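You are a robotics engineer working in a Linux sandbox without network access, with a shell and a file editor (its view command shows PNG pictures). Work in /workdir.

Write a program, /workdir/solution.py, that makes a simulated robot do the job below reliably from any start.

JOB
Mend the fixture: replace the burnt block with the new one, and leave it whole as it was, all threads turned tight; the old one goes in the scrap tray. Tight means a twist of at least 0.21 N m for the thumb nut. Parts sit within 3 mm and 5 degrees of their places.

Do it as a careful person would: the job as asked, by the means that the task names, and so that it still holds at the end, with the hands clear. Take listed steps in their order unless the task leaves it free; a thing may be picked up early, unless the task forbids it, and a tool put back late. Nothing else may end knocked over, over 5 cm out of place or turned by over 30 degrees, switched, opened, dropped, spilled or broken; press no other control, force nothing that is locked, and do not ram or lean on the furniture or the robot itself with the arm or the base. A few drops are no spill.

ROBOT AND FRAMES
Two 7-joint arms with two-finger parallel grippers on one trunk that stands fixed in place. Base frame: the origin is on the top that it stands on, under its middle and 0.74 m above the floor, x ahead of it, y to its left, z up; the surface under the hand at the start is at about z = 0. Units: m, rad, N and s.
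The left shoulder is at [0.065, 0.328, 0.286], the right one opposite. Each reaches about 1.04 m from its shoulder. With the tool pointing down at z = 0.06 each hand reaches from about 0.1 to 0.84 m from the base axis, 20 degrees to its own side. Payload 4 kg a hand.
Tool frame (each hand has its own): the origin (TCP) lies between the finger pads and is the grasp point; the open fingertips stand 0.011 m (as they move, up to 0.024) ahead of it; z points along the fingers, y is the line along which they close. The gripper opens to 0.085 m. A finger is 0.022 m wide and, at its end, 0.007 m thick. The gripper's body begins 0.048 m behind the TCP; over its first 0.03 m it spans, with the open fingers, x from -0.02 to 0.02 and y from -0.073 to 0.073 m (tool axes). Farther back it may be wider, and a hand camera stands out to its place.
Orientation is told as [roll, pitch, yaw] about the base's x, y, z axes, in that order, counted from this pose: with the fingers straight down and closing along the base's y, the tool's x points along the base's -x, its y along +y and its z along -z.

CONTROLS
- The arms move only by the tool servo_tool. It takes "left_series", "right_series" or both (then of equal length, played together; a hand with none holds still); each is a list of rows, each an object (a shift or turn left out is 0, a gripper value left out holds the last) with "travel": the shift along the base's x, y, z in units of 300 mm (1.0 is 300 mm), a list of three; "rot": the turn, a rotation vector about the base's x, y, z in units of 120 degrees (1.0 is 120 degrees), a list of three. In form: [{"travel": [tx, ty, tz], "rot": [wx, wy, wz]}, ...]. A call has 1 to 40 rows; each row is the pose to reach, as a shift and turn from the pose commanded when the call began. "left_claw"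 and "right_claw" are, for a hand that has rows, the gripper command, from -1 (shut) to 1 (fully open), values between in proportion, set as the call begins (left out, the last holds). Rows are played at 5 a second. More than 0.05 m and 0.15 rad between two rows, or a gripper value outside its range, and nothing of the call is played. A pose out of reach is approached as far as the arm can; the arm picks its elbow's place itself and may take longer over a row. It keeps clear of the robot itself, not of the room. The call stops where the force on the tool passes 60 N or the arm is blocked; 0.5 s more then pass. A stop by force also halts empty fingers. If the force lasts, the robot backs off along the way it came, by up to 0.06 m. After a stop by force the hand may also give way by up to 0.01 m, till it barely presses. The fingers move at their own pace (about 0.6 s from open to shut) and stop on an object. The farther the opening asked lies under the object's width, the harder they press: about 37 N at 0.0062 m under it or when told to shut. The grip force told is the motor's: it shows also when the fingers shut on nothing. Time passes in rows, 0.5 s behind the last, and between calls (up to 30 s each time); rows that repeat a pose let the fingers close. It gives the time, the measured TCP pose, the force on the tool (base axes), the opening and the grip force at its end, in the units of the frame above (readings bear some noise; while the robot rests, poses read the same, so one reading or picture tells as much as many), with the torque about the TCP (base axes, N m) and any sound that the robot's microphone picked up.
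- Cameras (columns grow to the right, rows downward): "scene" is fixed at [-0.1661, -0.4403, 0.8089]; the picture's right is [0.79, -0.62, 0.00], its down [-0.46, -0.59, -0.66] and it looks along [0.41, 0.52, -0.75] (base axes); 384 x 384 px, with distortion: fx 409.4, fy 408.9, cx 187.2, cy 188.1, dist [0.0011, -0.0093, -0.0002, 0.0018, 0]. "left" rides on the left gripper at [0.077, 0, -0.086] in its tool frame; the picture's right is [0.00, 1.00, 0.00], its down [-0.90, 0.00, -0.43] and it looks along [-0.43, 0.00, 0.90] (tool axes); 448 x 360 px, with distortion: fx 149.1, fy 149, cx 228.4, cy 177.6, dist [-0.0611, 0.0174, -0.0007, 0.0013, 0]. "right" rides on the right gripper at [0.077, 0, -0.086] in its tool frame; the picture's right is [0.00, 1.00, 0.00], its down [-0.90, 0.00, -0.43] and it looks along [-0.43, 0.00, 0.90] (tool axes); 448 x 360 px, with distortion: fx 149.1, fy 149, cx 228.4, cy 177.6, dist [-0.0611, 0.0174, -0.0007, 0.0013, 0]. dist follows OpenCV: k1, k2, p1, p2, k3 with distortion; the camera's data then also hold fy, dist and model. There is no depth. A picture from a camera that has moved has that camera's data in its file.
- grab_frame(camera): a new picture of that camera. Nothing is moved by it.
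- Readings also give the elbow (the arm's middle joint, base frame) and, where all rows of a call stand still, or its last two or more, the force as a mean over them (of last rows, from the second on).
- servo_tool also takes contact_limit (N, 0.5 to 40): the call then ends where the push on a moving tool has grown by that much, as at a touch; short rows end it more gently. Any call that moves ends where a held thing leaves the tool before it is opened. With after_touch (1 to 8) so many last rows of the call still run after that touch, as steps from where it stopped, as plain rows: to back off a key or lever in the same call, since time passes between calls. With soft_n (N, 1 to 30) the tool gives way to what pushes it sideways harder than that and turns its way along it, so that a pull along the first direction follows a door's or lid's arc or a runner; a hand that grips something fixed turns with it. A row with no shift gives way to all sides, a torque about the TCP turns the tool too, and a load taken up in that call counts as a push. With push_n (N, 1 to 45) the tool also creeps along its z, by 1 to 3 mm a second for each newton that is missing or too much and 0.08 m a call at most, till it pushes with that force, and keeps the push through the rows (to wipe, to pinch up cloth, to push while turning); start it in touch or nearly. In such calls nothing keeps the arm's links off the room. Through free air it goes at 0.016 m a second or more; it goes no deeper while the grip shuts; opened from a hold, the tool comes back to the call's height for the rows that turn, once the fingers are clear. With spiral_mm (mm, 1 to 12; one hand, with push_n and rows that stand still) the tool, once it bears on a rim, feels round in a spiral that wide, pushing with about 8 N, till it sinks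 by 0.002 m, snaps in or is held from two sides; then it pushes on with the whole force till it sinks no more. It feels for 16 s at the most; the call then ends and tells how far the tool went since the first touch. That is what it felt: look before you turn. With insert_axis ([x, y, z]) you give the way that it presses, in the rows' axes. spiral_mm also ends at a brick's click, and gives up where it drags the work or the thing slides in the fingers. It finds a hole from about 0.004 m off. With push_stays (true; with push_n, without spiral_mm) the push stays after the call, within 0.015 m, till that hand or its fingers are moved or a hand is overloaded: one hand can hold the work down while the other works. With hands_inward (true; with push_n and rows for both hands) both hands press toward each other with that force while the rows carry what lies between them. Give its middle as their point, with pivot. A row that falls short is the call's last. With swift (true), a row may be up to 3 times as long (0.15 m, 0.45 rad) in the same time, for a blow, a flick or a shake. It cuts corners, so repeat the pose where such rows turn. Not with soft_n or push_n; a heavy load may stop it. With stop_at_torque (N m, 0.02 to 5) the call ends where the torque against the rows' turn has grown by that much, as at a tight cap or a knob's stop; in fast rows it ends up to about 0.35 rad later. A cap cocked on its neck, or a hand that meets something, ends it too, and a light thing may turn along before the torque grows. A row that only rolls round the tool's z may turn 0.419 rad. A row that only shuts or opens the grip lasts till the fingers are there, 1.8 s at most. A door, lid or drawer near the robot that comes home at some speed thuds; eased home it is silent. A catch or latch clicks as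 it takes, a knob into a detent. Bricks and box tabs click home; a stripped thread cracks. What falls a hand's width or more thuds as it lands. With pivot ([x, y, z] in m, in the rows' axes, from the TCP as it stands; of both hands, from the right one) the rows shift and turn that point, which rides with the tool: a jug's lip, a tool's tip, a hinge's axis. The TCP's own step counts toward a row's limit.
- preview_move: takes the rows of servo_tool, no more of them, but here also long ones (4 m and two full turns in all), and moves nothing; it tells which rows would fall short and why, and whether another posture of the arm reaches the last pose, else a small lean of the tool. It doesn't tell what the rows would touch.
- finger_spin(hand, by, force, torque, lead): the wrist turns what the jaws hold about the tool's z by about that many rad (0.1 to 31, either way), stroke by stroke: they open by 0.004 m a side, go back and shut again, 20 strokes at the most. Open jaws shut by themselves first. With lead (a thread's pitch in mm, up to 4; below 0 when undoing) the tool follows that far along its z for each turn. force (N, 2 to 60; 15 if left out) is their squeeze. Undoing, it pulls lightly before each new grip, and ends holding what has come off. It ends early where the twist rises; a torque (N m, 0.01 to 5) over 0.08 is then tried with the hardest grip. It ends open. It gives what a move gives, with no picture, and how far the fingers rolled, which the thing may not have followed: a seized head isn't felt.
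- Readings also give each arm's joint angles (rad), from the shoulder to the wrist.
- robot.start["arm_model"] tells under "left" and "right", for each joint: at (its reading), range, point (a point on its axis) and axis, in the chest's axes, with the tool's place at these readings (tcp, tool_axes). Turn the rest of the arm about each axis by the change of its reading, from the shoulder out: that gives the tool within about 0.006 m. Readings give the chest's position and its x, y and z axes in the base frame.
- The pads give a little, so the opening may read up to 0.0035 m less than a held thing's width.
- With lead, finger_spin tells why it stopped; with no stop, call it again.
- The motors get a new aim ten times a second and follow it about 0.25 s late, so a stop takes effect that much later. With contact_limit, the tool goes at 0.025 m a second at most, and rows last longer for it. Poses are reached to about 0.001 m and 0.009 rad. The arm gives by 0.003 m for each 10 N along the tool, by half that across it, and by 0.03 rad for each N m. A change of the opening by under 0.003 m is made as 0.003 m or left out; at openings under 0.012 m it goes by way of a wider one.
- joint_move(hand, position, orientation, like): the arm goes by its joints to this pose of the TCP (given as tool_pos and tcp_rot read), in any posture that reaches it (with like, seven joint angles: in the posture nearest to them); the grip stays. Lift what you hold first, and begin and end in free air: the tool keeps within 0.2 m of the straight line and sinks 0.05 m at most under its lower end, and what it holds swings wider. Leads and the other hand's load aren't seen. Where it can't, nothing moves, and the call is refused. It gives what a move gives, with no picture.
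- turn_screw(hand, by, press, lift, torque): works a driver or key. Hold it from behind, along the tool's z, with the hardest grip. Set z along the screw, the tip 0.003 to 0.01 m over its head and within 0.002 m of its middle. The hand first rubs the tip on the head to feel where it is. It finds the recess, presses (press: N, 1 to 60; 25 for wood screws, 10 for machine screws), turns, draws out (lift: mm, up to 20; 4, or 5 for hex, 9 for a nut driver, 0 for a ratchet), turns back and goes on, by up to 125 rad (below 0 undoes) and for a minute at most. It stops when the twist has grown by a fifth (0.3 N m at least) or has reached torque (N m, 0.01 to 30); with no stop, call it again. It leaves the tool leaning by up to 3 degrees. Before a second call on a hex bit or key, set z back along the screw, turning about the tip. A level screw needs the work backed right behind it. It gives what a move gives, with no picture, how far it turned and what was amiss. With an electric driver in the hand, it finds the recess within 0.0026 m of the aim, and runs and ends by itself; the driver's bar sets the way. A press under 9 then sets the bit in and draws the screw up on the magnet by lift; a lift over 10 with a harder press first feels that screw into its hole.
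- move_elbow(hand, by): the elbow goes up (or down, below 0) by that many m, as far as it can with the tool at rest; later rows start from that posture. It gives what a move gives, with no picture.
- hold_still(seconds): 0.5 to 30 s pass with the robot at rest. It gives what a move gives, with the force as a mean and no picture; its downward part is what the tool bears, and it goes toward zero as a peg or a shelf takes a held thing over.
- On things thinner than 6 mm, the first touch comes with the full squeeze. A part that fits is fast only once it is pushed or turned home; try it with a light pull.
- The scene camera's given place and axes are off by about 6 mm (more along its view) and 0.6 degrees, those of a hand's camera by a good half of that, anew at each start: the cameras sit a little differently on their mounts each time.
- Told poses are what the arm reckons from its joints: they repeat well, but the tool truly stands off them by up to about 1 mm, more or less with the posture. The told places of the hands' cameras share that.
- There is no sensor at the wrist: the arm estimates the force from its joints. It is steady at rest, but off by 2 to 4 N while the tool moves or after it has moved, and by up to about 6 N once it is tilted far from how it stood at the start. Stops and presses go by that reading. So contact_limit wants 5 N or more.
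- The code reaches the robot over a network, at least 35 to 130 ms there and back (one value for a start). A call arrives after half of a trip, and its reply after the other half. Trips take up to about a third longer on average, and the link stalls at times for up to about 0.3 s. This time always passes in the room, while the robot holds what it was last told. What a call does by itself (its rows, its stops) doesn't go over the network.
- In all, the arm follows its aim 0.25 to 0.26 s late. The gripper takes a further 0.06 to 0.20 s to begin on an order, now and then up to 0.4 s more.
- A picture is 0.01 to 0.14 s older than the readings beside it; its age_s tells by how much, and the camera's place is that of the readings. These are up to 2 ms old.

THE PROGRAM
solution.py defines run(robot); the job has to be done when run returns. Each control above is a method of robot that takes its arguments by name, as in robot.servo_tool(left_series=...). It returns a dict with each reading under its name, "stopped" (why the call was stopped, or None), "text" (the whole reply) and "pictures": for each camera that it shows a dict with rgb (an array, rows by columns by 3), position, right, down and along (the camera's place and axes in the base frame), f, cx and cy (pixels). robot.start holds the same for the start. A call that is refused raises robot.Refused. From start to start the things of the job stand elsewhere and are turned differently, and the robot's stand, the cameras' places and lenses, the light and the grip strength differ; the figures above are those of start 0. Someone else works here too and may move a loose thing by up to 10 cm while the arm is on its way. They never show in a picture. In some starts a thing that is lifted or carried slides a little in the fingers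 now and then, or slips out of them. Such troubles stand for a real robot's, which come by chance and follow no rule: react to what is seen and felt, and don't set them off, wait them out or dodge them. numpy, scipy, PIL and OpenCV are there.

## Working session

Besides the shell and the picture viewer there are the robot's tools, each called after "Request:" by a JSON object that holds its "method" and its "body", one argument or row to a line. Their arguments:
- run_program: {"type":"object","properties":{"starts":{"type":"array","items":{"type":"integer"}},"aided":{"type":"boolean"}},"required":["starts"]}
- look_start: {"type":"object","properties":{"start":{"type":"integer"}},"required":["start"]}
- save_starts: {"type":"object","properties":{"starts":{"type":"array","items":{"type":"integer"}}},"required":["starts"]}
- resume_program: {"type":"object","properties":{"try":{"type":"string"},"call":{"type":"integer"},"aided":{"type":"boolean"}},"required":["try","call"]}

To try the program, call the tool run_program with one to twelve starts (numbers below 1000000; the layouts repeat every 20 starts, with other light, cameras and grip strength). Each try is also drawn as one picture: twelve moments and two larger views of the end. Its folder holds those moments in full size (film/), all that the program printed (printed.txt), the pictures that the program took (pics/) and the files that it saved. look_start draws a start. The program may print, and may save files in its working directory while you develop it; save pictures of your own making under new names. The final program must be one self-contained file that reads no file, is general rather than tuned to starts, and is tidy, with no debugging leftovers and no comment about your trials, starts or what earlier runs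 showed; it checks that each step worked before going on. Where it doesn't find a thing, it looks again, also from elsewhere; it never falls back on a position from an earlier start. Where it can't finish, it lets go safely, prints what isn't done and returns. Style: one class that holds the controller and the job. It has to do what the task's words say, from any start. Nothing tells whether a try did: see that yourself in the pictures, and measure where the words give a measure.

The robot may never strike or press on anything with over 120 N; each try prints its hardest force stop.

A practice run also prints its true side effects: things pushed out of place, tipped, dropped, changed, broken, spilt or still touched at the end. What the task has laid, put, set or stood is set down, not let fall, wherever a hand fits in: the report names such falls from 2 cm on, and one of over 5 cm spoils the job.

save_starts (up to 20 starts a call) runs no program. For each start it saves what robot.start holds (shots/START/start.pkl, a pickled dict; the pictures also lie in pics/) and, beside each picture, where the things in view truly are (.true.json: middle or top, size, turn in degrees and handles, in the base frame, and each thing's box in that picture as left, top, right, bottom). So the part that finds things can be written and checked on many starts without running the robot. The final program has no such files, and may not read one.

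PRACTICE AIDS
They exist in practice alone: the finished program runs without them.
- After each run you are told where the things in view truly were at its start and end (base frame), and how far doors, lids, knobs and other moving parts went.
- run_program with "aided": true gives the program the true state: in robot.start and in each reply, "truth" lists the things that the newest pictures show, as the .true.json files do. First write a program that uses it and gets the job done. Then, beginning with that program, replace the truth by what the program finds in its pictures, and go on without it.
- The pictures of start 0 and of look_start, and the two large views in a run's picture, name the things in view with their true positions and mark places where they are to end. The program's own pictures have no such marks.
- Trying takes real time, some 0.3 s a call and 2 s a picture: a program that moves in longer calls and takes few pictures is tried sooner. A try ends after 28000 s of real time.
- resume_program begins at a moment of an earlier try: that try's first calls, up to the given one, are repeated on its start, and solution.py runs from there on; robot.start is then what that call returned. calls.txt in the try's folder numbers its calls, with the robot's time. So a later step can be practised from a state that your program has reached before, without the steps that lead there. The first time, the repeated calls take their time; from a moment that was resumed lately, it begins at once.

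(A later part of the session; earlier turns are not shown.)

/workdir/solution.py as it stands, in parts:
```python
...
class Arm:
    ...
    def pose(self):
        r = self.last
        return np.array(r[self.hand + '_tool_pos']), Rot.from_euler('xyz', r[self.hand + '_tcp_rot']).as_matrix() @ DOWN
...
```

View /tmp/m.png

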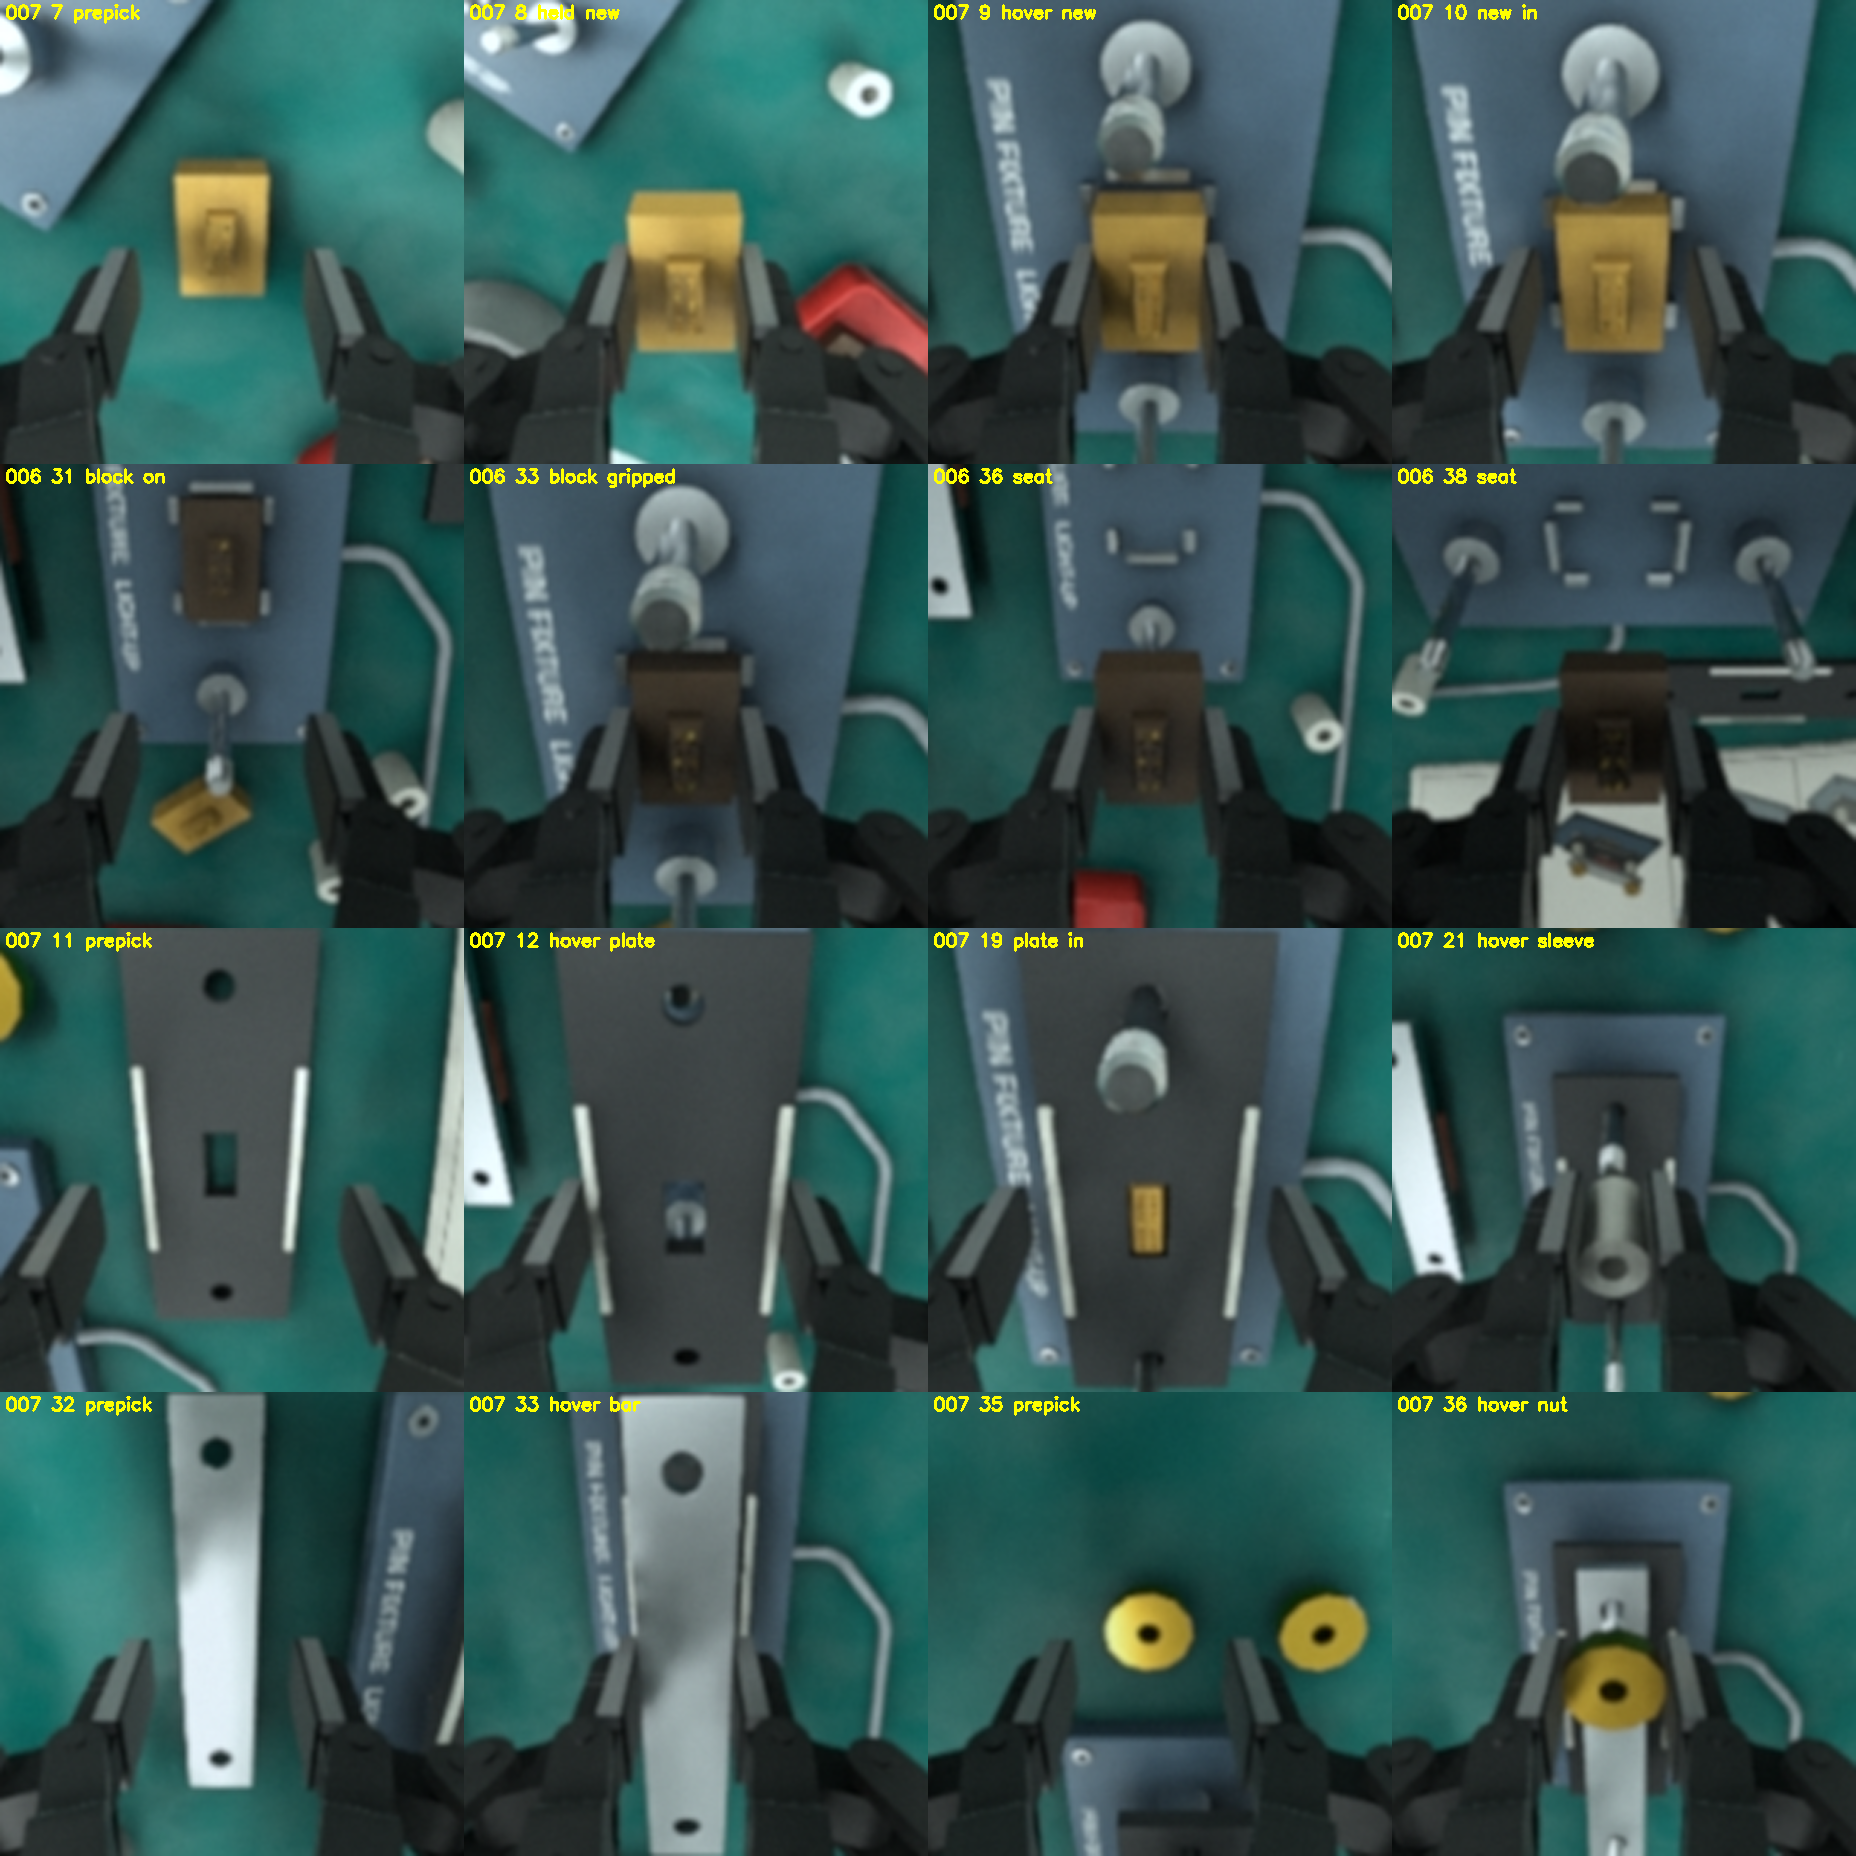

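```bash
cd /workdir; cat > dev/collect.py <<'E'
import pickle, time
import numpy as np
from scipy.spatial.transform import Rotation as Rot
DOWN = np.diag([-1.0, 1.0, -1.0])
SIDE = {'left': 1, 'right': -1}
def wrap(a, period=2*np.pi): return (a + period/2) % period - period/2
def rotation(pose):
    return Rot.from_rotvec([pose[4], pose[5], 0]).as_matrix() @ Rot.from_rotvec([0, 0, pose[3]]).as_matrix() @ DOWN
class M:
    def __init__(s, robot):
        s.robot, s.read, s.log = robot, robot.start, []
        s.out = open('out.txt', 'w')
        s.aim = {}
        for h in SIDE:
            s.sync(h)
    def neutral(s, h, p): return np.arctan2(p[1] - 0.33*SIDE[h], p[0] - 0.06) - np.pi
    def sync(s, h):
        p = np.array(s.read[h+'_tool_pos']); R = Rot.from_euler('xyz', s.read[h+'_tcp_rot']).as_matrix()
        up = R[:, 2]; ax = np.cross([0,0,1], up); n = np.linalg.norm(ax)
        t = ax * (np.arctan2(n, up[2]) / n if n > 1e-9 else 1)
        Z = Rot.from_rotvec(-t).as_matrix() @ R
        yaw = np.arctan2(Z[1,0], Z[0,0]); ref = s.neutral(h, p) + s.read[h+'_joint angles'][6]
        s.aim[h] = np.r_[p, ref + wrap(yaw - ref), t[:2]]
    def rows(s, h, poses):
        a = s.aim[h]; R0 = rotation(a); out = []; prev = np.zeros(3)
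        for q in poses:
            w = Rot.from_matrix(rotation(q) @ R0.T).as_rotvec(); n = np.linalg.norm(w)
            if n > 1e-9:
                w = min((w * (1 + k*2*np.pi/n) for k in (-1,0,1)), key=lambda v: np.linalg.norm(v - prev))
            prev = w
            out.append({'travel': ((q[:3]-a[:3])/0.3).tolist(), 'rot': (w/np.radians(120)).tolist()})
        return out
    def line(s, a, b):
        d = b - a; n = int(max(1, np.ceil(np.linalg.norm(d[:3])/0.045), np.ceil((abs(d[3])+np.linalg.norm(d[4:]))/0.14)))
        return [a + d*(i+1)/n for i in range(n)]
    def move(s, h, goal):
        path = s.line(s.aim[h], np.array(goal, float))
        for i in range(0, len(path), 38):
            part = path[i:i+38]
            s.read = s.robot.servo_tool(**{h+'_series': s.rows(h, part + part[-1:])})
            s.aim[h] = part[-1]
            s.note(h, 'move')
            if s.read['stopped'] or 'out of reach' in s.read['text']:
                s.sync(h); return False
        return True
    def extra(s, r): return [l for l in r['text'].split('\n') if not l.startswith(('left_', 'right_', 'chest', 'time'))]
    def note(s, h, tag):
        r = s.read
        print(tag, h, r['time'], np.round(s.aim[h],3).tolist(), r[h+'_tool_pos'], r[h+'_joint angles'], r[h+'_elbow'], s.extra(r), file=s.out, flush=True)
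    def snap(s, cam, name):
        r = s.robot.grab_frame(camera=cam)
        s.log.append((name, cam, r['pictures'][cam], {k: v for k, v in s.read.items() if k not in ('pictures','truth')}, r.get('truth')))
        return r.get('truth')
    def preview(s, h, poses, tag):
        path = []; a = s.aim[h]
        for q in poses:
            q = np.array(q, float); path += [a + (q-a)*f for f in (0.25,0.5,0.75,1)]; a = q
        t0 = time.time()
        r = s.robot.preview_move(**{h+'_series': s.rows(h, path)})
        print('preview', tag, h, np.round(poses[-1],3).tolist(), round(time.time()-t0,1), s.extra(r), file=s.out, flush=True)

def run(robot):
    s = M(robot)
    for h in SIDE:
        q = s.aim[h].copy(); q[2] = 0.40; s.move(h, q)
    for h in sorted(SIDE, key=lambda h: -abs(s.aim[h][1]), reverse=True):
        p = np.array([0.32, 0.26*SIDE[h], 0.38])
        try:
            s.read = robot.joint_move(hand=h, position=p.tolist(), orientation=[0,0,0.6*SIDE[h]*0 - 0.5], like=[0.27, 0.1, 0, 1.6, 0, 1.4, 2.3])
        except robot.Refused as e:
            print('refused', h, e, file=s.out)
        s.sync(h); s.note(h, 'joint')
    th = []
    for cam in ('left', 'right', 'scene'): th += s.snap(cam, 'first')
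    th += robot.start['truth']
    c = np.array([t for t in th if t['name'] == 'bridge bar'][0]['centre'])
    h = 'right' if c[1] > 0 else 'left'; o = 'left' if h == 'right' else 'right'
    p = [0.25, 0.62*SIDE[o], 0.42]
    s.move(o, [*p, s.neutral(o, p) + 1.5*np.sign(s.read[o+'_joint angles'][6]), 0, 0])
    n = s.neutral(h, c)
    s.move(h, [c[0]+0.03, c[1], 0.36, n+2.2, 0, 0]); th += s.snap(h, 'high')
    for k, w in enumerate((2.2, 0.75, -0.75, -2.2)):
        s.move(h, [c[0], c[1], 0.20, n+w, 0, 0]); th += s.snap(h, 'calib')
    s.move(h, [c[0], c[1], 0.15, n, 0, 0]); th += s.snap(h, 'calib')
    s.move(h, [c[0]+0.03, c[1], 0.32, n, 0, 0]); th += s.snap(h, 'high')
    p = [0.32, 0.12*SIDE[h], 0.32]
    s.move(h, [*p, s.neutral(h, p) + 2.0*(-SIDE[h]), 0, 0]); th += s.snap(h, 'side')
    s.move(h, [c[0], c[1], 0.32, n, 0, 0])
    s.move(h, [c[0], c[1], 0.16, n, 0, 0])
    b = [t for t in th if t['name'] == 'new block'][0]
    nb = s.neutral(h, b['centre'])
    for k in range(4):
        yaw = nb + wrap(np.radians(b['yaw']) + k*np.pi/2 - nb)
        s.preview(h, [[*b['centre'][:2], 0.14, yaw, 0, 0], [*b['centre'][:2], 0.028, yaw, 0, 0]], f'block{k}')
    t = [t for t in th if t['name'] == 'scrap tray'][0]; t = np.array(t.get('centre', t.get('top')))
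    nt = s.neutral(h, t)
    for tilt in (0, 0.3, 0.5, 0.7):
        for da in (0, -0.8):
            a = nt + np.pi + da*(-SIDE[h])
            s.preview(h, [[*t[:2], 0.14, nt+da*(-SIDE[h]), -tilt*np.sin(a), tilt*np.cos(a)], [*t[:2], 0.035, nt+da*(-SIDE[h]), -tilt*np.sin(a), tilt*np.cos(a)]], f'tray{tilt}_{da}')
    pickle.dump(s.log, open('log.pkl', 'wb'))
E
cp dev/collect.py solution.py
```

```text
(no output)
```

Request:
{"method": "run_program", "body": {
  "starts": [0,1,2,3,5,7,9,11,12,15,17,19],
  "aided": true
}}

```text
start 0: the program ran to its end; ended at 38 s after 38 calls; force stops 0; side effects: none; picture: runs/016_start0/film.png
truly, at the start (base frame, m): new block middle [0.192, -0.017, 0.013], turned 38.0 degrees; nest plate middle [0.205, 0.13, 0.033], turned -90.0 degrees; bridge bar middle [0.205, 0.13, 0.065], turned -90.0 degrees; white sleeve middle [0.205, 0.19, 0.051], turned -90.0 degrees; white sleeve middle [0.205, 0.07, 0.051], turned -90.0 degrees; thumb nut middle [0.205, 0.19, 0.083], turned -90.0 degrees; thumb nut middle [0.205, 0.07, 0.083], turned -90.0 degrees; burnt block middle [0.205, 0.13, 0.025], turned -90.0 degrees; scrap tray top [0.145, -0.2, 0.004], turned -93.0 degrees; fixture leaflet middle [0.5, 0.174, 0.133], turned -84.0 degrees; scrap tray middle [0.145, -0.2, 0.014], turned -93.0 degrees
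truly, at the end (base frame, m): new block middle [0.192, -0.017, 0.013], turned 38.0 degrees; nest plate middle [0.205, 0.13, 0.033], turned -90.0 degrees; bridge bar middle [0.205, 0.13, 0.065], turned -90.0 degrees; white sleeve middle [0.205, 0.19, 0.051], turned -90.0 degrees; white sleeve middle [0.205, 0.07, 0.051], turned -90.0 degrees; thumb nut middle [0.205, 0.19, 0.083], turned -90.0 degrees; thumb nut middle [0.205, 0.07, 0.083], turned -90.0 degrees; scrap tray top [0.145, -0.2, 0.004], turned -93.0 degrees; fixture leaflet middle [0.5, 0.174, 0.133], turned -84.0 degrees; scrap tray middle [0.145, -0.2, 0.014], turned -93.0 degrees

start 1: the program ran to its end; ended at 52 s after 38 calls; force stops 0; side effects: none; picture: runs/016_start1/film.png
truly, at the start (base frame, m): new block middle [0.068, 0.102, 0.013], turned 130.0 degrees; nest plate middle [0.205, 0.23, 0.033], turned -90.0 degrees; bridge bar middle [0.205, 0.23, 0.065], turned -90.0 degrees; white sleeve middle [0.205, 0.29, 0.051], turned -90.0 degrees; thumb nut middle [0.205, 0.29, 0.083], turned -90.0 degrees; thumb nut middle [0.205, 0.17, 0.083], turned -90.0 degrees; scrap tray top [0.145, -0.1, 0.004], turned -93.0 degrees; fixture leaflet middle [0.442, 0.327, 0.133], turned -79.0 degrees; scrap tray middle [0.145, -0.1, 0.014], turned -93.0 degrees
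truly, at the end (base frame, m): new block middle [0.068, 0.102, 0.013], turned 130.0 degrees; nest plate middle [0.205, 0.23, 0.033], turned -90.0 degrees; bridge bar middle [0.205, 0.23, 0.065], turned -90.0 degrees; thumb nut middle [0.205, 0.29, 0.083], turned -90.0 degrees; thumb nut middle [0.205, 0.17, 0.083], turned -90.0 degrees; scrap tray top [0.145, -0.1, 0.004], turned -93.0 degrees; fixture leaflet middle [0.442, 0.327, 0.133], turned -79.0 degrees; scrap tray middle [0.145, -0.1, 0.014], turned -93.0 degrees

start 2: the program ran to its end; ended at 50 s after 38 calls; force stops 0; side effects: none; picture: runs/016_start2/film.png
truly, at the start (base frame, m): new block middle [0.071, 0.093, 0.013], turned 64.0 degrees; nest plate middle [0.205, 0.13, 0.033], turned -90.0 degrees; bridge bar middle [0.205, 0.13, 0.065], turned -90.0 degrees; white sleeve middle [0.205, 0.19, 0.051], turned -90.0 degrees; white sleeve middle [0.205, 0.07, 0.051], turned -90.0 degrees; thumb nut middle [0.205, 0.19, 0.083], turned -90.0 degrees; thumb nut middle [0.205, 0.07, 0.083], turned -90.0 degrees; scrap tray top [0.137, -0.08, 0.004], turned -98.0 degrees; fixture leaflet middle [0.471, 0.171, 0.133], turned -78.0 degrees; scrap tray middle [0.137, -0.08, 0.014], turned -98.0 degrees
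truly, at the end (base frame, m): new block middle [0.071, 0.093, 0.013], turned 64.0 degrees; nest plate middle [0.205, 0.13, 0.033], turned -90.0 degrees; bridge bar middle [0.205, 0.13, 0.065], turned -90.0 degrees; white sleeve middle [0.205, 0.07, 0.051], turned -90.0 degrees; thumb nut middle [0.205, 0.19, 0.083], turned -90.0 degrees; thumb nut middle [0.205, 0.07, 0.083], turned -90.0 degrees; scrap tray top [0.137, -0.08, 0.004], turned -98.0 degrees; scrap tray middle [0.137, -0.08, 0.014], turned -98.0 degrees; fixture leaflet middle [0.471, 0.171, 0.133], turned -78.0 degrees

start 3: the program ran to its end; ended at 52 s after 38 calls; force stops 0; side effects: none; picture: runs/016_start3/film.png
truly, at the start (base frame, m): new block middle [0.056, 0.165, 0.013], turned 140.0 degrees; nest plate middle [0.205, 0.13, 0.033], turned -90.0 degrees; bridge bar middle [0.205, 0.13, 0.065], turned -90.0 degrees; white sleeve middle [0.205, 0.19, 0.051], turned -90.0 degrees; white sleeve middle [0.205, 0.07, 0.051], turned -90.0 degrees; thumb nut middle [0.205, 0.19, 0.083], turned -90.0 degrees; thumb nut middle [0.205, 0.07, 0.083], turned -90.0 degrees; scrap tray top [0.154, -0.057, 0.004], turned -25.0 degrees; fixture leaflet middle [0.473, 0.202, 0.133], turned -75.0 degrees; scrap tray middle [0.154, -0.057, 0.014], turned -25.0 degrees
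truly, at the end (base frame, m): new block middle [0.056, 0.165, 0.013], turned 140.0 degrees; nest plate middle [0.205, 0.13, 0.033], turned -90.0 degrees; bridge bar middle [0.205, 0.13, 0.065], turned -90.0 degrees; white sleeve middle [0.205, 0.19, 0.051], turned -90.0 degrees; white sleeve middle [0.205, 0.07, 0.051], turned -90.0 degrees; thumb nut middle [0.205, 0.19, 0.083], turned -90.0 degrees; thumb nut middle [0.205, 0.07, 0.083], turned -90.0 degrees; scrap tray top [0.154, -0.057, 0.004], turned -25.0 degrees; scrap tray middle [0.154, -0.057, 0.014], turned -25.0 degrees; fixture leaflet middle [0.473, 0.202, 0.133], turned -75.0 degrees

start 5: the program ran to its end; ended at 50 s after 38 calls; force stops 0; side effects: none; picture: runs/016_start5/film.png
truly, at the start (base frame, m): new block middle [0.236, 0.169, 0.013], turned 52.0 degrees; nest plate middle [0.155, 0.13, 0.033], turned -90.0 degrees; bridge bar middle [0.155, 0.13, 0.065], turned -90.0 degrees; white sleeve middle [0.155, 0.19, 0.051], turned -90.0 degrees; white sleeve middle [0.155, 0.07, 0.051], turned -90.0 degrees; thumb nut middle [0.155, 0.19, 0.083], turned -90.0 degrees; thumb nut middle [0.155, 0.07, 0.083], turned -90.0 degrees; scrap tray top [0.189, -0.132, 0.004], turned -176.0 degrees; fixture leaflet middle [0.423, 0.082, 0.133], turned -81.0 degrees; scrap tray middle [0.189, -0.132, 0.014], turned -176.0 degrees
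truly, at the end (base frame, m): new block middle [0.236, 0.169, 0.013], turned 52.0 degrees; nest plate middle [0.155, 0.13, 0.033], turned -90.0 degrees; bridge bar middle [0.155, 0.13, 0.065], turned -90.0 degrees; white sleeve middle [0.155, 0.19, 0.051], turned -90.0 degrees; thumb nut middle [0.155, 0.19, 0.083], turned -90.0 degrees; thumb nut middle [0.155, 0.07, 0.083], turned -90.0 degrees; scrap tray top [0.189, -0.132, 0.004], turned -176.0 degrees; fixture leaflet middle [0.423, 0.082, 0.133], turned -81.0 degrees; scrap tray middle [0.189, -0.132, 0.014], turned -176.0 degrees

start 7: the program ran to its end; ended at 37 s after 38 calls; force stops 0; side effects: none; picture: runs/016_start7/film.png
truly, at the start (base frame, m): new block middle [0.111, 0.202, 0.013], turned -62.0 degrees; nest plate middle [0.205, 0.13, 0.033], turned -90.0 degrees; bridge bar middle [0.205, 0.13, 0.065], turned -90.0 degrees; white sleeve middle [0.205, 0.19, 0.051], turned -90.0 degrees; white sleeve middle [0.205, 0.07, 0.051], turned -90.0 degrees; thumb nut middle [0.205, 0.19, 0.083], turned -90.0 degrees; thumb nut middle [0.205, 0.07, 0.083], turned -90.0 degrees; scrap tray top [0.145, -0.2, 0.004], turned -93.0 degrees; fixture leaflet middle [0.439, 0.176, 0.133], turned -82.0 degrees
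truly, at the end (base frame, m): new block middle [0.111, 0.202, 0.013], turned -62.0 degrees; nest plate middle [0.205, 0.13, 0.033], turned -90.0 degrees; bridge bar middle [0.205, 0.13, 0.065], turned -90.0 degrees; white sleeve middle [0.205, 0.19, 0.051], turned -90.0 degrees; white sleeve middle [0.205, 0.07, 0.051], turned -90.0 degrees; thumb nut middle [0.205, 0.19, 0.083], turned -90.0 degrees; thumb nut middle [0.205, 0.07, 0.083], turned -90.0 degrees; scrap tray top [0.145, -0.2, 0.004], turned -93.0 degrees; fixture leaflet middle [0.439, 0.176, 0.133], turned -82.0 degrees; scrap tray middle [0.145, -0.2, 0.014], turned -93.0 degrees

start 9: the program ran to its end; ended at 53 s after 38 calls; force stops 0; side effects: none; picture: runs/016_start9/film.png
truly, at the start (base frame, m): new block middle [0.073, 0.101, 0.013], turned -60.0 degrees; nest plate middle [0.205, 0.13, 0.033], turned -90.0 degrees; bridge bar middle [0.205, 0.13, 0.065], turned -90.0 degrees; white sleeve middle [0.205, 0.19, 0.051], turned -90.0 degrees; white sleeve middle [0.205, 0.07, 0.051], turned -90.0 degrees; thumb nut middle [0.205, 0.19, 0.083], turned -90.0 degrees; thumb nut middle [0.205, 0.07, 0.083], turned -90.0 degrees; scrap tray top [0.26, -0.077, 0.004], turned 121.0 degrees; fixture leaflet middle [0.477, 0.247, 0.133], turned -77.0 degrees; scrap tray middle [0.26, -0.077, 0.014], turned 121.0 degrees
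truly, at the end (base frame, m): new block middle [0.073, 0.101, 0.013], turned -60.0 degrees; nest plate middle [0.205, 0.13, 0.033], turned -90.0 degrees; bridge bar middle [0.205, 0.13, 0.065], turned -90.0 degrees; thumb nut middle [0.205, 0.19, 0.083], turned -90.0 degrees; thumb nut middle [0.205, 0.07, 0.083], turned -90.0 degrees; scrap tray top [0.26, -0.077, 0.004], turned 121.0 degrees; scrap tray middle [0.26, -0.077, 0.014], turned 121.0 degrees; fixture leaflet middle [0.477, 0.247, 0.133], turned -77.0 degrees

start 11: the program ran to its end; ended at 52 s after 38 calls; force stops 0; side effects: none; picture: runs/016_start11/film.png
truly, at the start (base frame, m): new block middle [0.057, 0.074, 0.013], turned -171.0 degrees; nest plate middle [0.155, 0.13, 0.033], turned -90.0 degrees; bridge bar middle [0.155, 0.13, 0.065], turned -90.0 degrees; white sleeve middle [0.155, 0.19, 0.051], turned -90.0 degrees; white sleeve middle [0.155, 0.07, 0.051], turned -90.0 degrees; thumb nut middle [0.155, 0.19, 0.083], turned -90.0 degrees; thumb nut middle [0.155, 0.07, 0.083], turned -90.0 degrees; burnt block middle [0.155, 0.13, 0.025], turned -90.0 degrees; scrap tray top [0.217, -0.137, 0.004], turned 117.0 degrees; fixture leaflet middle [0.455, 0.124, 0.133], turned -93.0 degrees; scrap tray middle [0.217, -0.137, 0.014], turned 117.0 degrees
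truly, at the end (base frame, m): new block middle [0.057, 0.074, 0.013], turned -171.0 degrees; nest plate middle [0.155, 0.13, 0.033], turned -90.0 degrees; bridge bar middle [0.155, 0.13, 0.065], turned -90.0 degrees; thumb nut middle [0.155, 0.19, 0.083], turned -90.0 degrees; thumb nut middle [0.155, 0.07, 0.083], turned -90.0 degrees; scrap tray top [0.217, -0.137, 0.004], turned 117.0 degrees; fixture leaflet middle [0.455, 0.124, 0.133], turned -93.0 degrees; scrap tray middle [0.217, -0.137, 0.014], turned 117.0 degrees

start 12: the program ran to its end; ended at 50 s after 38 calls; force stops 0; side effects: none; picture: runs/016_start12/film.png
truly, at the start (base frame, m): new block middle [0.141, -0.022, 0.013], turned -131.0 degrees; nest plate middle [0.105, 0.13, 0.033], turned -90.0 degrees; bridge bar middle [0.105, 0.13, 0.065], turned -90.0 degrees; white sleeve middle [0.105, 0.19, 0.051], turned -90.0 degrees; white sleeve middle [0.105, 0.07, 0.051], turned -90.0 degrees; thumb nut middle [0.105, 0.19, 0.083], turned -90.0 degrees; thumb nut middle [0.105, 0.07, 0.083], turned -90.0 degrees; burnt block middle [0.105, 0.13, 0.025], turned -90.0 degrees; scrap tray top [0.045, -0.2, 0.004], turned -93.0 degrees; fixture leaflet middle [0.338, 0.143, 0.133], turned -86.0 degrees
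truly, at the end (base frame, m): new block middle [0.141, -0.022, 0.013], turned -131.0 degrees; nest plate middle [0.105, 0.13, 0.033], turned -90.0 degrees; bridge bar middle [0.105, 0.13, 0.065], turned -90.0 degrees; white sleeve middle [0.105, 0.19, 0.051], turned -90.0 degrees; thumb nut middle [0.105, 0.19, 0.083], turned -90.0 degrees; thumb nut middle [0.105, 0.07, 0.083], turned -90.0 degrees; scrap tray top [0.045, -0.2, 0.004], turned -93.0 degrees; fixture leaflet middle [0.338, 0.143, 0.133], turned -86.0 degrees; scrap tray middle [0.045, -0.2, 0.014], turned -93.0 degrees

start 15: the program ran to its end; ended at 40 s after 38 calls; force stops 0; side effects: none; picture: runs/016_start15/film.png
truly, at the start (base frame, m): new block middle [0.305, 0.113, 0.013], turned 67.0 degrees; nest plate middle [0.205, 0.08, 0.033], turned -90.0 degrees; bridge bar middle [0.205, 0.08, 0.065], turned -90.0 degrees; white sleeve middle [0.205, 0.14, 0.051], turned -90.0 degrees; white sleeve middle [0.205, 0.02, 0.051], turned -90.0 degrees; thumb nut middle [0.205, 0.14, 0.083], turned -90.0 degrees; thumb nut middle [0.205, 0.02, 0.083], turned -90.0 degrees; burnt block middle [0.205, 0.08, 0.025], turned -90.0 degrees; scrap tray top [0.243, -0.159, 0.004], turned -26.0 degrees; fixture leaflet middle [0.474, 0.168, 0.133], turned -82.0 degrees; scrap tray middle [0.243, -0.159, 0.014], turned -26.0 degrees
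truly, at the end (base frame, m): new block middle [0.305, 0.113, 0.013], turned 67.0 degrees; nest plate middle [0.205, 0.08, 0.033], turned -90.0 degrees; bridge bar middle [0.205, 0.08, 0.065], turned -90.0 degrees; thumb nut middle [0.205, 0.14, 0.083], turned -90.0 degrees; thumb nut middle [0.205, 0.02, 0.083], turned -90.0 degrees; scrap tray top [0.243, -0.159, 0.004], turned -26.0 degrees; fixture leaflet middle [0.474, 0.168, 0.133], turned -82.0 degrees; scrap tray middle [0.243, -0.159, 0.014], turned -26.0 degrees

start 17: the program ran to its end; ended at 37 s after 38 calls; force stops 0; side effects: none; picture: runs/016_start17/film.png
truly, at the start (base frame, m): new block middle [0.282, -0.093, 0.013], turned 81.0 degrees; nest plate middle [0.195, -0.23, 0.033], turned 90.0 degrees; bridge bar middle [0.195, -0.23, 0.065], turned 90.0 degrees; white sleeve middle [0.195, -0.29, 0.051], turned 90.0 degrees; white sleeve middle [0.195, -0.17, 0.051], turned 90.0 degrees; thumb nut middle [0.195, -0.29, 0.083], turned 90.0 degrees; thumb nut middle [0.195, -0.17, 0.083], turned 90.0 degrees; scrap tray top [0.255, 0.1, 0.004], turned 87.0 degrees; scrap tray middle [0.255, 0.1, 0.014], turned 87.0 degrees
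truly, at the end (base frame, m): new block middle [0.282, -0.093, 0.013], turned 81.0 degrees; nest plate middle [0.195, -0.23, 0.033], turned 90.0 degrees; bridge bar middle [0.195, -0.23, 0.065], turned 90.0 degrees; white sleeve middle [0.195, -0.29, 0.051], turned 90.0 degrees; thumb nut middle [0.195, -0.29, 0.083], turned 90.0 degrees; thumb nut middle [0.195, -0.17, 0.083], turned 90.0 degrees; scrap tray top [0.255, 0.1, 0.004], turned 87.0 degrees; scrap tray middle [0.255, 0.1, 0.014], turned 87.0 degrees

start 19: the program ran to its end; ended at 50 s after 38 calls; force stops 0; side effects: none; picture: runs/016_start19/film.png
truly, at the start (base frame, m): new block middle [0.125, 0.227, 0.013], turned -84.0 degrees; nest plate middle [0.205, 0.13, 0.033], turned -90.0 degrees; bridge bar middle [0.205, 0.13, 0.065], turned -90.0 degrees; white sleeve middle [0.205, 0.19, 0.051], turned -90.0 degrees; white sleeve middle [0.205, 0.07, 0.051], turned -90.0 degrees; thumb nut middle [0.205, 0.19, 0.083], turned -90.0 degrees; thumb nut middle [0.205, 0.07, 0.083], turned -90.0 degrees; scrap tray top [0.207, -0.156, 0.004], turned 125.0 degrees; fixture leaflet middle [0.461, 0.255, 0.133], turned -77.0 degrees; scrap tray middle [0.207, -0.156, 0.014], turned 125.0 degrees
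truly, at the end (base frame, m): new block middle [0.125, 0.227, 0.013], turned -84.0 degrees; nest plate middle [0.205, 0.13, 0.033], turned -90.0 degrees; bridge bar middle [0.205, 0.13, 0.065], turned -90.0 degrees; white sleeve middle [0.205, 0.19, 0.051], turned -90.0 degrees; white sleeve middle [0.205, 0.07, 0.051], turned -90.0 degrees; thumb nut middle [0.205, 0.19, 0.083], turned -90.0 degrees; thumb nut middle [0.205, 0.07, 0.083], turned -90.0 degrees; scrap tray top [0.207, -0.156, 0.004], turned 125.0 degrees; fixture leaflet middle [0.461, 0.255, 0.133], turned -77.0 degrees; scrap tray middle [0.207, -0.156, 0.014], turned 125.0 degrees
```

```bash
cd /workdir; cut -c1-330 runs/016_start12/out.txt; grep -h "refused\|^joint" runs/016_*/out.txt | cut -c1-220
```

```text
move left 1.1 [0.422, 0.464, 0.4, -6.283, 0.0, 0.0] [0.4221, 0.4634, 0.3996] [0.391, 0.222, 0.977, 1.396, -0.183, 1.618, -2.576] [0.1531, 0.3, 0.6951] ["left joints allow a turn about the tool's z of: [5.76, -1.222]"]
move right 2.3 [0.376, -0.008, 0.4, -0.001, 0.0, 0.0] [0.3756, -0.0079, 0.4003] [0.784, 0.333, -0.014, 1.154, 0.005, 1.653, 2.344] [0.1609, -0.2368, 0.6839] ["right joints allow a turn about the tool's z of: [6.109, -0.698]"]
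joint right 4.5 [0.32, -0.261, 0.38, -0.496, 0.002, 0.004] [0.3197, -0.2609, 0.3799] [0.265, -0.106, 0.01, 1.724, 0.0, 1.525, 2.389] [0.018, -0.347, 0.704] []
joint left 21.4 [0.32, 0.26, 0.38, -0.496, 0.0, 0.0] [0.3197, 0.2601, 0.3801] [1.513, -0.276, 0.948, 1.747, 0.222, 1.557, 3.051] [0.062, 0.4397, 0.6919] []
move left 23.4 [0.25, 0.62, 0.42, -0.651, 0.0, 0.0] [0.2791, 0.4701, 0.4022] [1.56, -0.862, 0.768, 1.691, 0.639, 2.049, 3.06] [0.0639, 0.6469, 0.563] ['left hand out of reach, approached as far as the arm can: row 6 (row 6: joint 6, 7 at its end (1 is at the shoulder); short by 0.031 m and 0.017 rad)', "left joints allow a turn 
move right 26.2 [0.135, 0.13, 0.36, 0.532, -0.0, 0.0] [0.135, 0.1311, 0.3591] [1.037, 0.435, -0.625, 1.216, 0.253, 1.562, 2.054] [0.154, -0.184, 0.6689] ["right joints allow a turn about the tool's z of: [5.585, -1.571]"]
move right 27.8 [0.105, 0.13, 0.2, 0.532, 0.0, 0.0] [0.1046, 0.1307, 0.2] [1.082, 0.538, -0.604, 1.602, 0.339, 1.101, 1.895] [0.166, -0.145, 0.6489] ["right joints allow a turn about the tool's z of: [5.76, -1.92]"]
move right 30.8 [0.105, 0.13, 0.2, -0.918, 0.0, 0.0] [0.1051, 0.1309, 0.1998] [1.311, 0.48, -0.241, 1.606, 0.129, 1.072, 0.634] [0.115, -0.145, 0.6602] ["right joints allow a turn about the tool's z of: [4.363, -3.316]"]
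move right 33.8 [0.105, 0.13, 0.2, -2.418, 0.0, 0.0] [0.1052, 0.1309, 0.2] [1.55, 0.466, 0.12, 1.613, -0.063, 1.072, -0.695] [0.0689, -0.1409, 0.6621] ["right joints allow a turn about the tool's z of: [2.793, -4.712]"]
move right 36.8 [0.105, 0.13, 0.2, -3.868, 0.0, 0.0] [0.1052, 0.1305, 0.2004] [1.785, 0.482, 0.476, 1.63, -0.25, 1.086, -1.97] [0.024, -0.136, 0.657] ["right joints allow a turn about the tool's z of: [1.396, -6.283]"]
move right 41.0 [0.105, 0.13, 0.15, -1.668, 0.0, 0.0] [0.1052, 0.1308, 0.1498] [1.403, 0.534, -0.096, 1.686, 0.056, 0.927, -0.047] [0.101, -0.12, 0.6478] ["right joints allow a turn about the tool's z of: [3.491, -4.014]"]
move right 42.6 [0.135, 0.13, 0.32, -1.668, 0.0, 0.0] [0.1355, 0.1305, 0.3203] [1.358, 0.386, -0.073, 1.335, 0.028, 1.428, 0.04] [0.099, -0.1769, 0.6761] ["right joints allow a turn about the tool's z of: [3.316, -3.84]"]
move right 45.4 [0.32, -0.12, 0.32, -0.462, 0.0, 0.0] [0.32, -0.1199, 0.3205] [0.096, 0.105, -0.642, 1.728, 0.068, 1.328, 1.923] [0.101, -0.3329, 0.7051] ["right joints allow a turn about the tool's z of: [5.061, -2.269]"]
move right 48.2 [0.105, 0.13, 0.32, -1.668, 0.0, 0.0] [0.1049, 0.1312, 0.3199] [1.501, 0.375, 0.044, 1.347, -0.014, 1.424, 0.009] [0.0761, -0.176, 0.677] ["right joints allow a turn about the tool's z of: [3.316, -3.84]"]
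move right 49.8 [0.105, 0.13, 0.16, -1.668, 0.0, 0.0] [0.1054, 0.1307, 0.1604] [1.501, 0.517, 0.044, 1.672, -0.024, 0.96, 0.023] [0.0799, -0.123, 0.6519] ["right joints allow a turn about the tool's z of: [3.491, -4.014]"]
preview block0 right [0.141, -0.022, 0.028, -2.286, 0.0, 0.0] 0.2 ['every row is in reach']
preview block1 right [0.141, -0.022, 0.028, -0.716, 0.0, 0.0] 0.2 ['every row is in reach']
preview block2 right [0.141, -0.022, 0.028, 0.855, 0.0, 0.0] 0.2 ['every row is in reach']
preview block3 right [0.141, -0.022, 0.028, -3.857, 0.0, 0.0] 0.2 ['every row is in reach']
preview tray0_0 right [0.045, -0.2, 0.035, -1.456, 0.0, -0.0] 0.7 ['right hand would fall short: row 4, 5, 6, 7, 8 (row 4: joint 4 at its end (1 is at the shoulder); short by 0.04 m and 0.017 rad; no clear posture reaches the last pose from here; it does with the tool turned by [-0.332, -0.401, 0.0] rad about the base axes)']
preview tray0_-0.8 right [0.045, -0.2, 0.035, -2.256, 0.0, 0.0] 0.7 ['right hand would fall short: row 4, 5, 6, 7, 8 (row 4: joint 4 at its end (1 is at the shoulder); short by 0.04 m and 0.07 rad; no clear posture reaches the last pose from here; it does with the tool turned by [-0.332, -0.401, 0.0] rad about the base axes)']
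preview tray0.3_0 right [0.045, -0.2, 0.035, -1.456, -0.298, -0.034] 0.7 ['right hand would fall short: row 8 (row 8: joint 4 at its end (1 is at the shoulder); short by 0.01 m and 0.0 rad; no clear posture reaches the last pose from here; it does with the tool turned by [-0.035, 0.244, -0.07] rad about the base axes)']
preview tray0.3_-0.8 right [0.045, -0.2, 0.035, -2.256, -0.232, 0.19] 0.7 ['right hand would fall short: row 6, 7, 8 (row 6: joint 4 at its end (1 is at the shoulder); short by 0.015 m and 0.0 rad; no clear posture reaches the last pose from here; it does with the tool turned by [-0.157, -0.192, 0.07] rad about the base axes)']
preview tray0.5_0 right [0.045, -0.2, 0.035, -1.456, -0.497, -0.057] 0.3 ['every row is in reach']
preview tray0.5_-0.8 right [0.045, -0.2, 0.035, -2.256, -0.387, 0.316] 0.2 ['every row is in reach']
preview tray0.7_0 right [0.045, -0.2, 0.035, -1.456, -0.695, -0.08] 0.8 ['every row is in reach']
preview tray0.7_-0.8 right [0.045, -0.2, 0.035, -2.256, -0.542, 0.443] 0.2 ['every row is in reach']
joint right 5.0 [0.32, -0.26, 0.38, -0.496, 0.004, 0.0] [0.3196, -0.2602, 0.3799] [0.232, -0.108, -0.019, 1.724, -0.005, 1.524, 2.395] [0.017, -0.3459, 0.7042] []
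joint left 8.0 [0.32, 0.26, 0.38, -0.501, 0.001, -0.0] [0.3203, 0.2598, 0.3801] [1.503, -0.269, 0.942, 1.747, 0.218, 1.555, 3.063] [0.061, 0.4369, 0.693] []
joint right 4.9 [0.32, -0.26, 0.38, -0.498, -0.001, -0.003] [0.3198, -0.2604, 0.3798] [0.274, -0.11, 0.012, 1.728, 0.003, 1.522, 2.382] [0.0171, -0.3482, 0.704] []
joint left 21.6 [0.32, 0.26, 0.38, -0.5, 0.001, 0.003] [0.3198, 0.2601, 0.3801] [1.518, -0.272, 0.955, 1.744, 0.22, 1.562, 3.056] [0.0619, 0.439, 0.6921] []
joint right 4.8 [0.32, -0.26, 0.38, -0.499, -0.001, -0.002] [0.3196, -0.2604, 0.3802] [0.272, -0.108, 0.01, 1.726, 0.003, 1.524, 2.381] [0.0172, -0.347, 0.704] []
joint left 21.8 [0.32, 0.26, 0.38, -0.496, 0.002, -0.003] [0.3201, 0.2597, 0.3798] [1.524, -0.278, 0.948, 1.749, 0.229, 1.557, 3.04] [0.0631, 0.4409, 0.692] []
joint right 4.5 [0.32, -0.261, 0.38, -0.496, 0.002, 0.004] [0.3197, -0.2609, 0.3799] [0.265, -0.106, 0.01, 1.724, 0.0, 1.525, 2.389] [0.018, -0.347, 0.704] []
joint left 21.4 [0.32, 0.26, 0.38, -0.496, 0.0, 0.0] [0.3197, 0.2601, 0.3801] [1.513, -0.276, 0.948, 1.747, 0.222, 1.557, 3.051] [0.062, 0.4397, 0.6919] []
joint right 4.4 [0.32, -0.26, 0.38, -0.496, 0.0, 0.0] [0.3201, -0.2601, 0.3801] [0.239, -0.105, -0.016, 1.723, -0.002, 1.525, 2.391] [0.0179, -0.3461, 0.7039] []
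joint left 11.1 [0.32, 0.26, 0.38, -0.497, 0.002, -0.001] [0.3201, 0.2598, 0.3804] [1.504, -0.271, 0.942, 1.745, 0.22, 1.557, 3.058] [0.0609, 0.4379, 0.6931] []
joint left 6.0 [0.32, 0.26, 0.38, -0.503, 0.002, -0.001] [0.3202, 0.2601, 0.3801] [1.508, -0.272, 0.946, 1.745, 0.22, 1.559, 3.061] [0.0609, 0.4381, 0.6932] []
joint right 20.5 [0.32, -0.261, 0.38, -0.503, 0.003, 0.001] [0.3201, -0.2606, 0.3804] [0.229, -0.106, -0.021, 1.723, -0.005, 1.525, 2.389] [0.0171, -0.3449, 0.7039] []
joint right 4.5 [0.32, -0.26, 0.38, -0.503, 0.001, -0.003] [0.3199, -0.2601, 0.3798] [0.258, -0.11, 0.0, 1.726, 0.0, 1.522, 2.381] [0.0169, -0.3471, 0.7039] []
joint left 21.2 [0.32, 0.26, 0.38, -0.503, -0.001, 0.003] [0.3201, 0.2604, 0.3801] [1.515, -0.272, 0.955, 1.745, 0.22, 1.56, 3.063] [0.0621, 0.439, 0.6921] []
joint right 4.1 [0.32, -0.261, 0.38, -0.503, 0.004, -0.0] [0.32, -0.2609, 0.3802] [0.25, -0.108, -0.002, 1.726, -0.003, 1.524, 2.388] [0.017, -0.347, 0.704] []
joint left 20.8 [0.32, 0.259, 0.38, -0.496, 0.004, 0.0] [0.3203, 0.2594, 0.3801] [1.506, -0.267, 0.946, 1.745, 0.218, 1.557, 3.058] [0.061, 0.436, 0.6929] []
joint right 5.2 [0.32, -0.26, 0.38, -0.499, 0.001, -0.0] [0.32, -0.2605, 0.3801] [0.267, -0.108, 0.009, 1.724, 0.0, 1.524, 2.386] [0.0171, -0.3469, 0.704] []
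joint left 21.7 [0.32, 0.26, 0.38, -0.497, 0.001, -0.003] [0.3202, 0.2602, 0.3803] [1.496, -0.271, 0.937, 1.747, 0.218, 1.555, 3.06] [0.0599, 0.4382, 0.6931] []
joint right 4.9 [0.319, -0.26, 0.38, -0.496, 0.003, -0.001] [0.3192, -0.26, 0.3799] [0.274, -0.112, 0.016, 1.728, 0.0, 1.522, 2.388] [0.0171, -0.3481, 0.704] []
joint left 21.6 [0.32, 0.26, 0.38, -0.501, -0.001, 0.003] [0.3199, 0.2603, 0.3804] [1.527, -0.278, 0.958, 1.745, 0.225, 1.562, 3.053] [0.063, 0.44, 0.6918] []
joint right 4.7 [0.32, -0.26, 0.38, -0.499, 0.001, 0.002] [0.3199, -0.2601, 0.3799] [0.265, -0.106, 0.007, 1.724, 0.0, 1.525, 2.384] [0.019, -0.347, 0.704] []
joint left 6.7 [0.32, 0.26, 0.379, -0.499, 0.0, -0.004] [0.3198, 0.2601, 0.3794] [1.499, -0.274, 0.935, 1.751, 0.222, 1.553, 3.056] [0.06, 0.4389, 0.692] []
joint right 4.8 [0.32, -0.26, 0.38, -0.503, 0.003, -0.005] [0.3198, -0.2602, 0.38] [0.262, -0.112, 0.007, 1.728, -0.002, 1.518, 2.382] [0.0159, -0.347, 0.7038] []
joint left 21.5 [0.32, 0.26, 0.38, -0.494, 0.001, 0.002] [0.3202, 0.2596, 0.3801] [1.511, -0.269, 0.951, 1.744, 0.218, 1.559, 3.056] [0.0621, 0.4369, 0.6931] []
```

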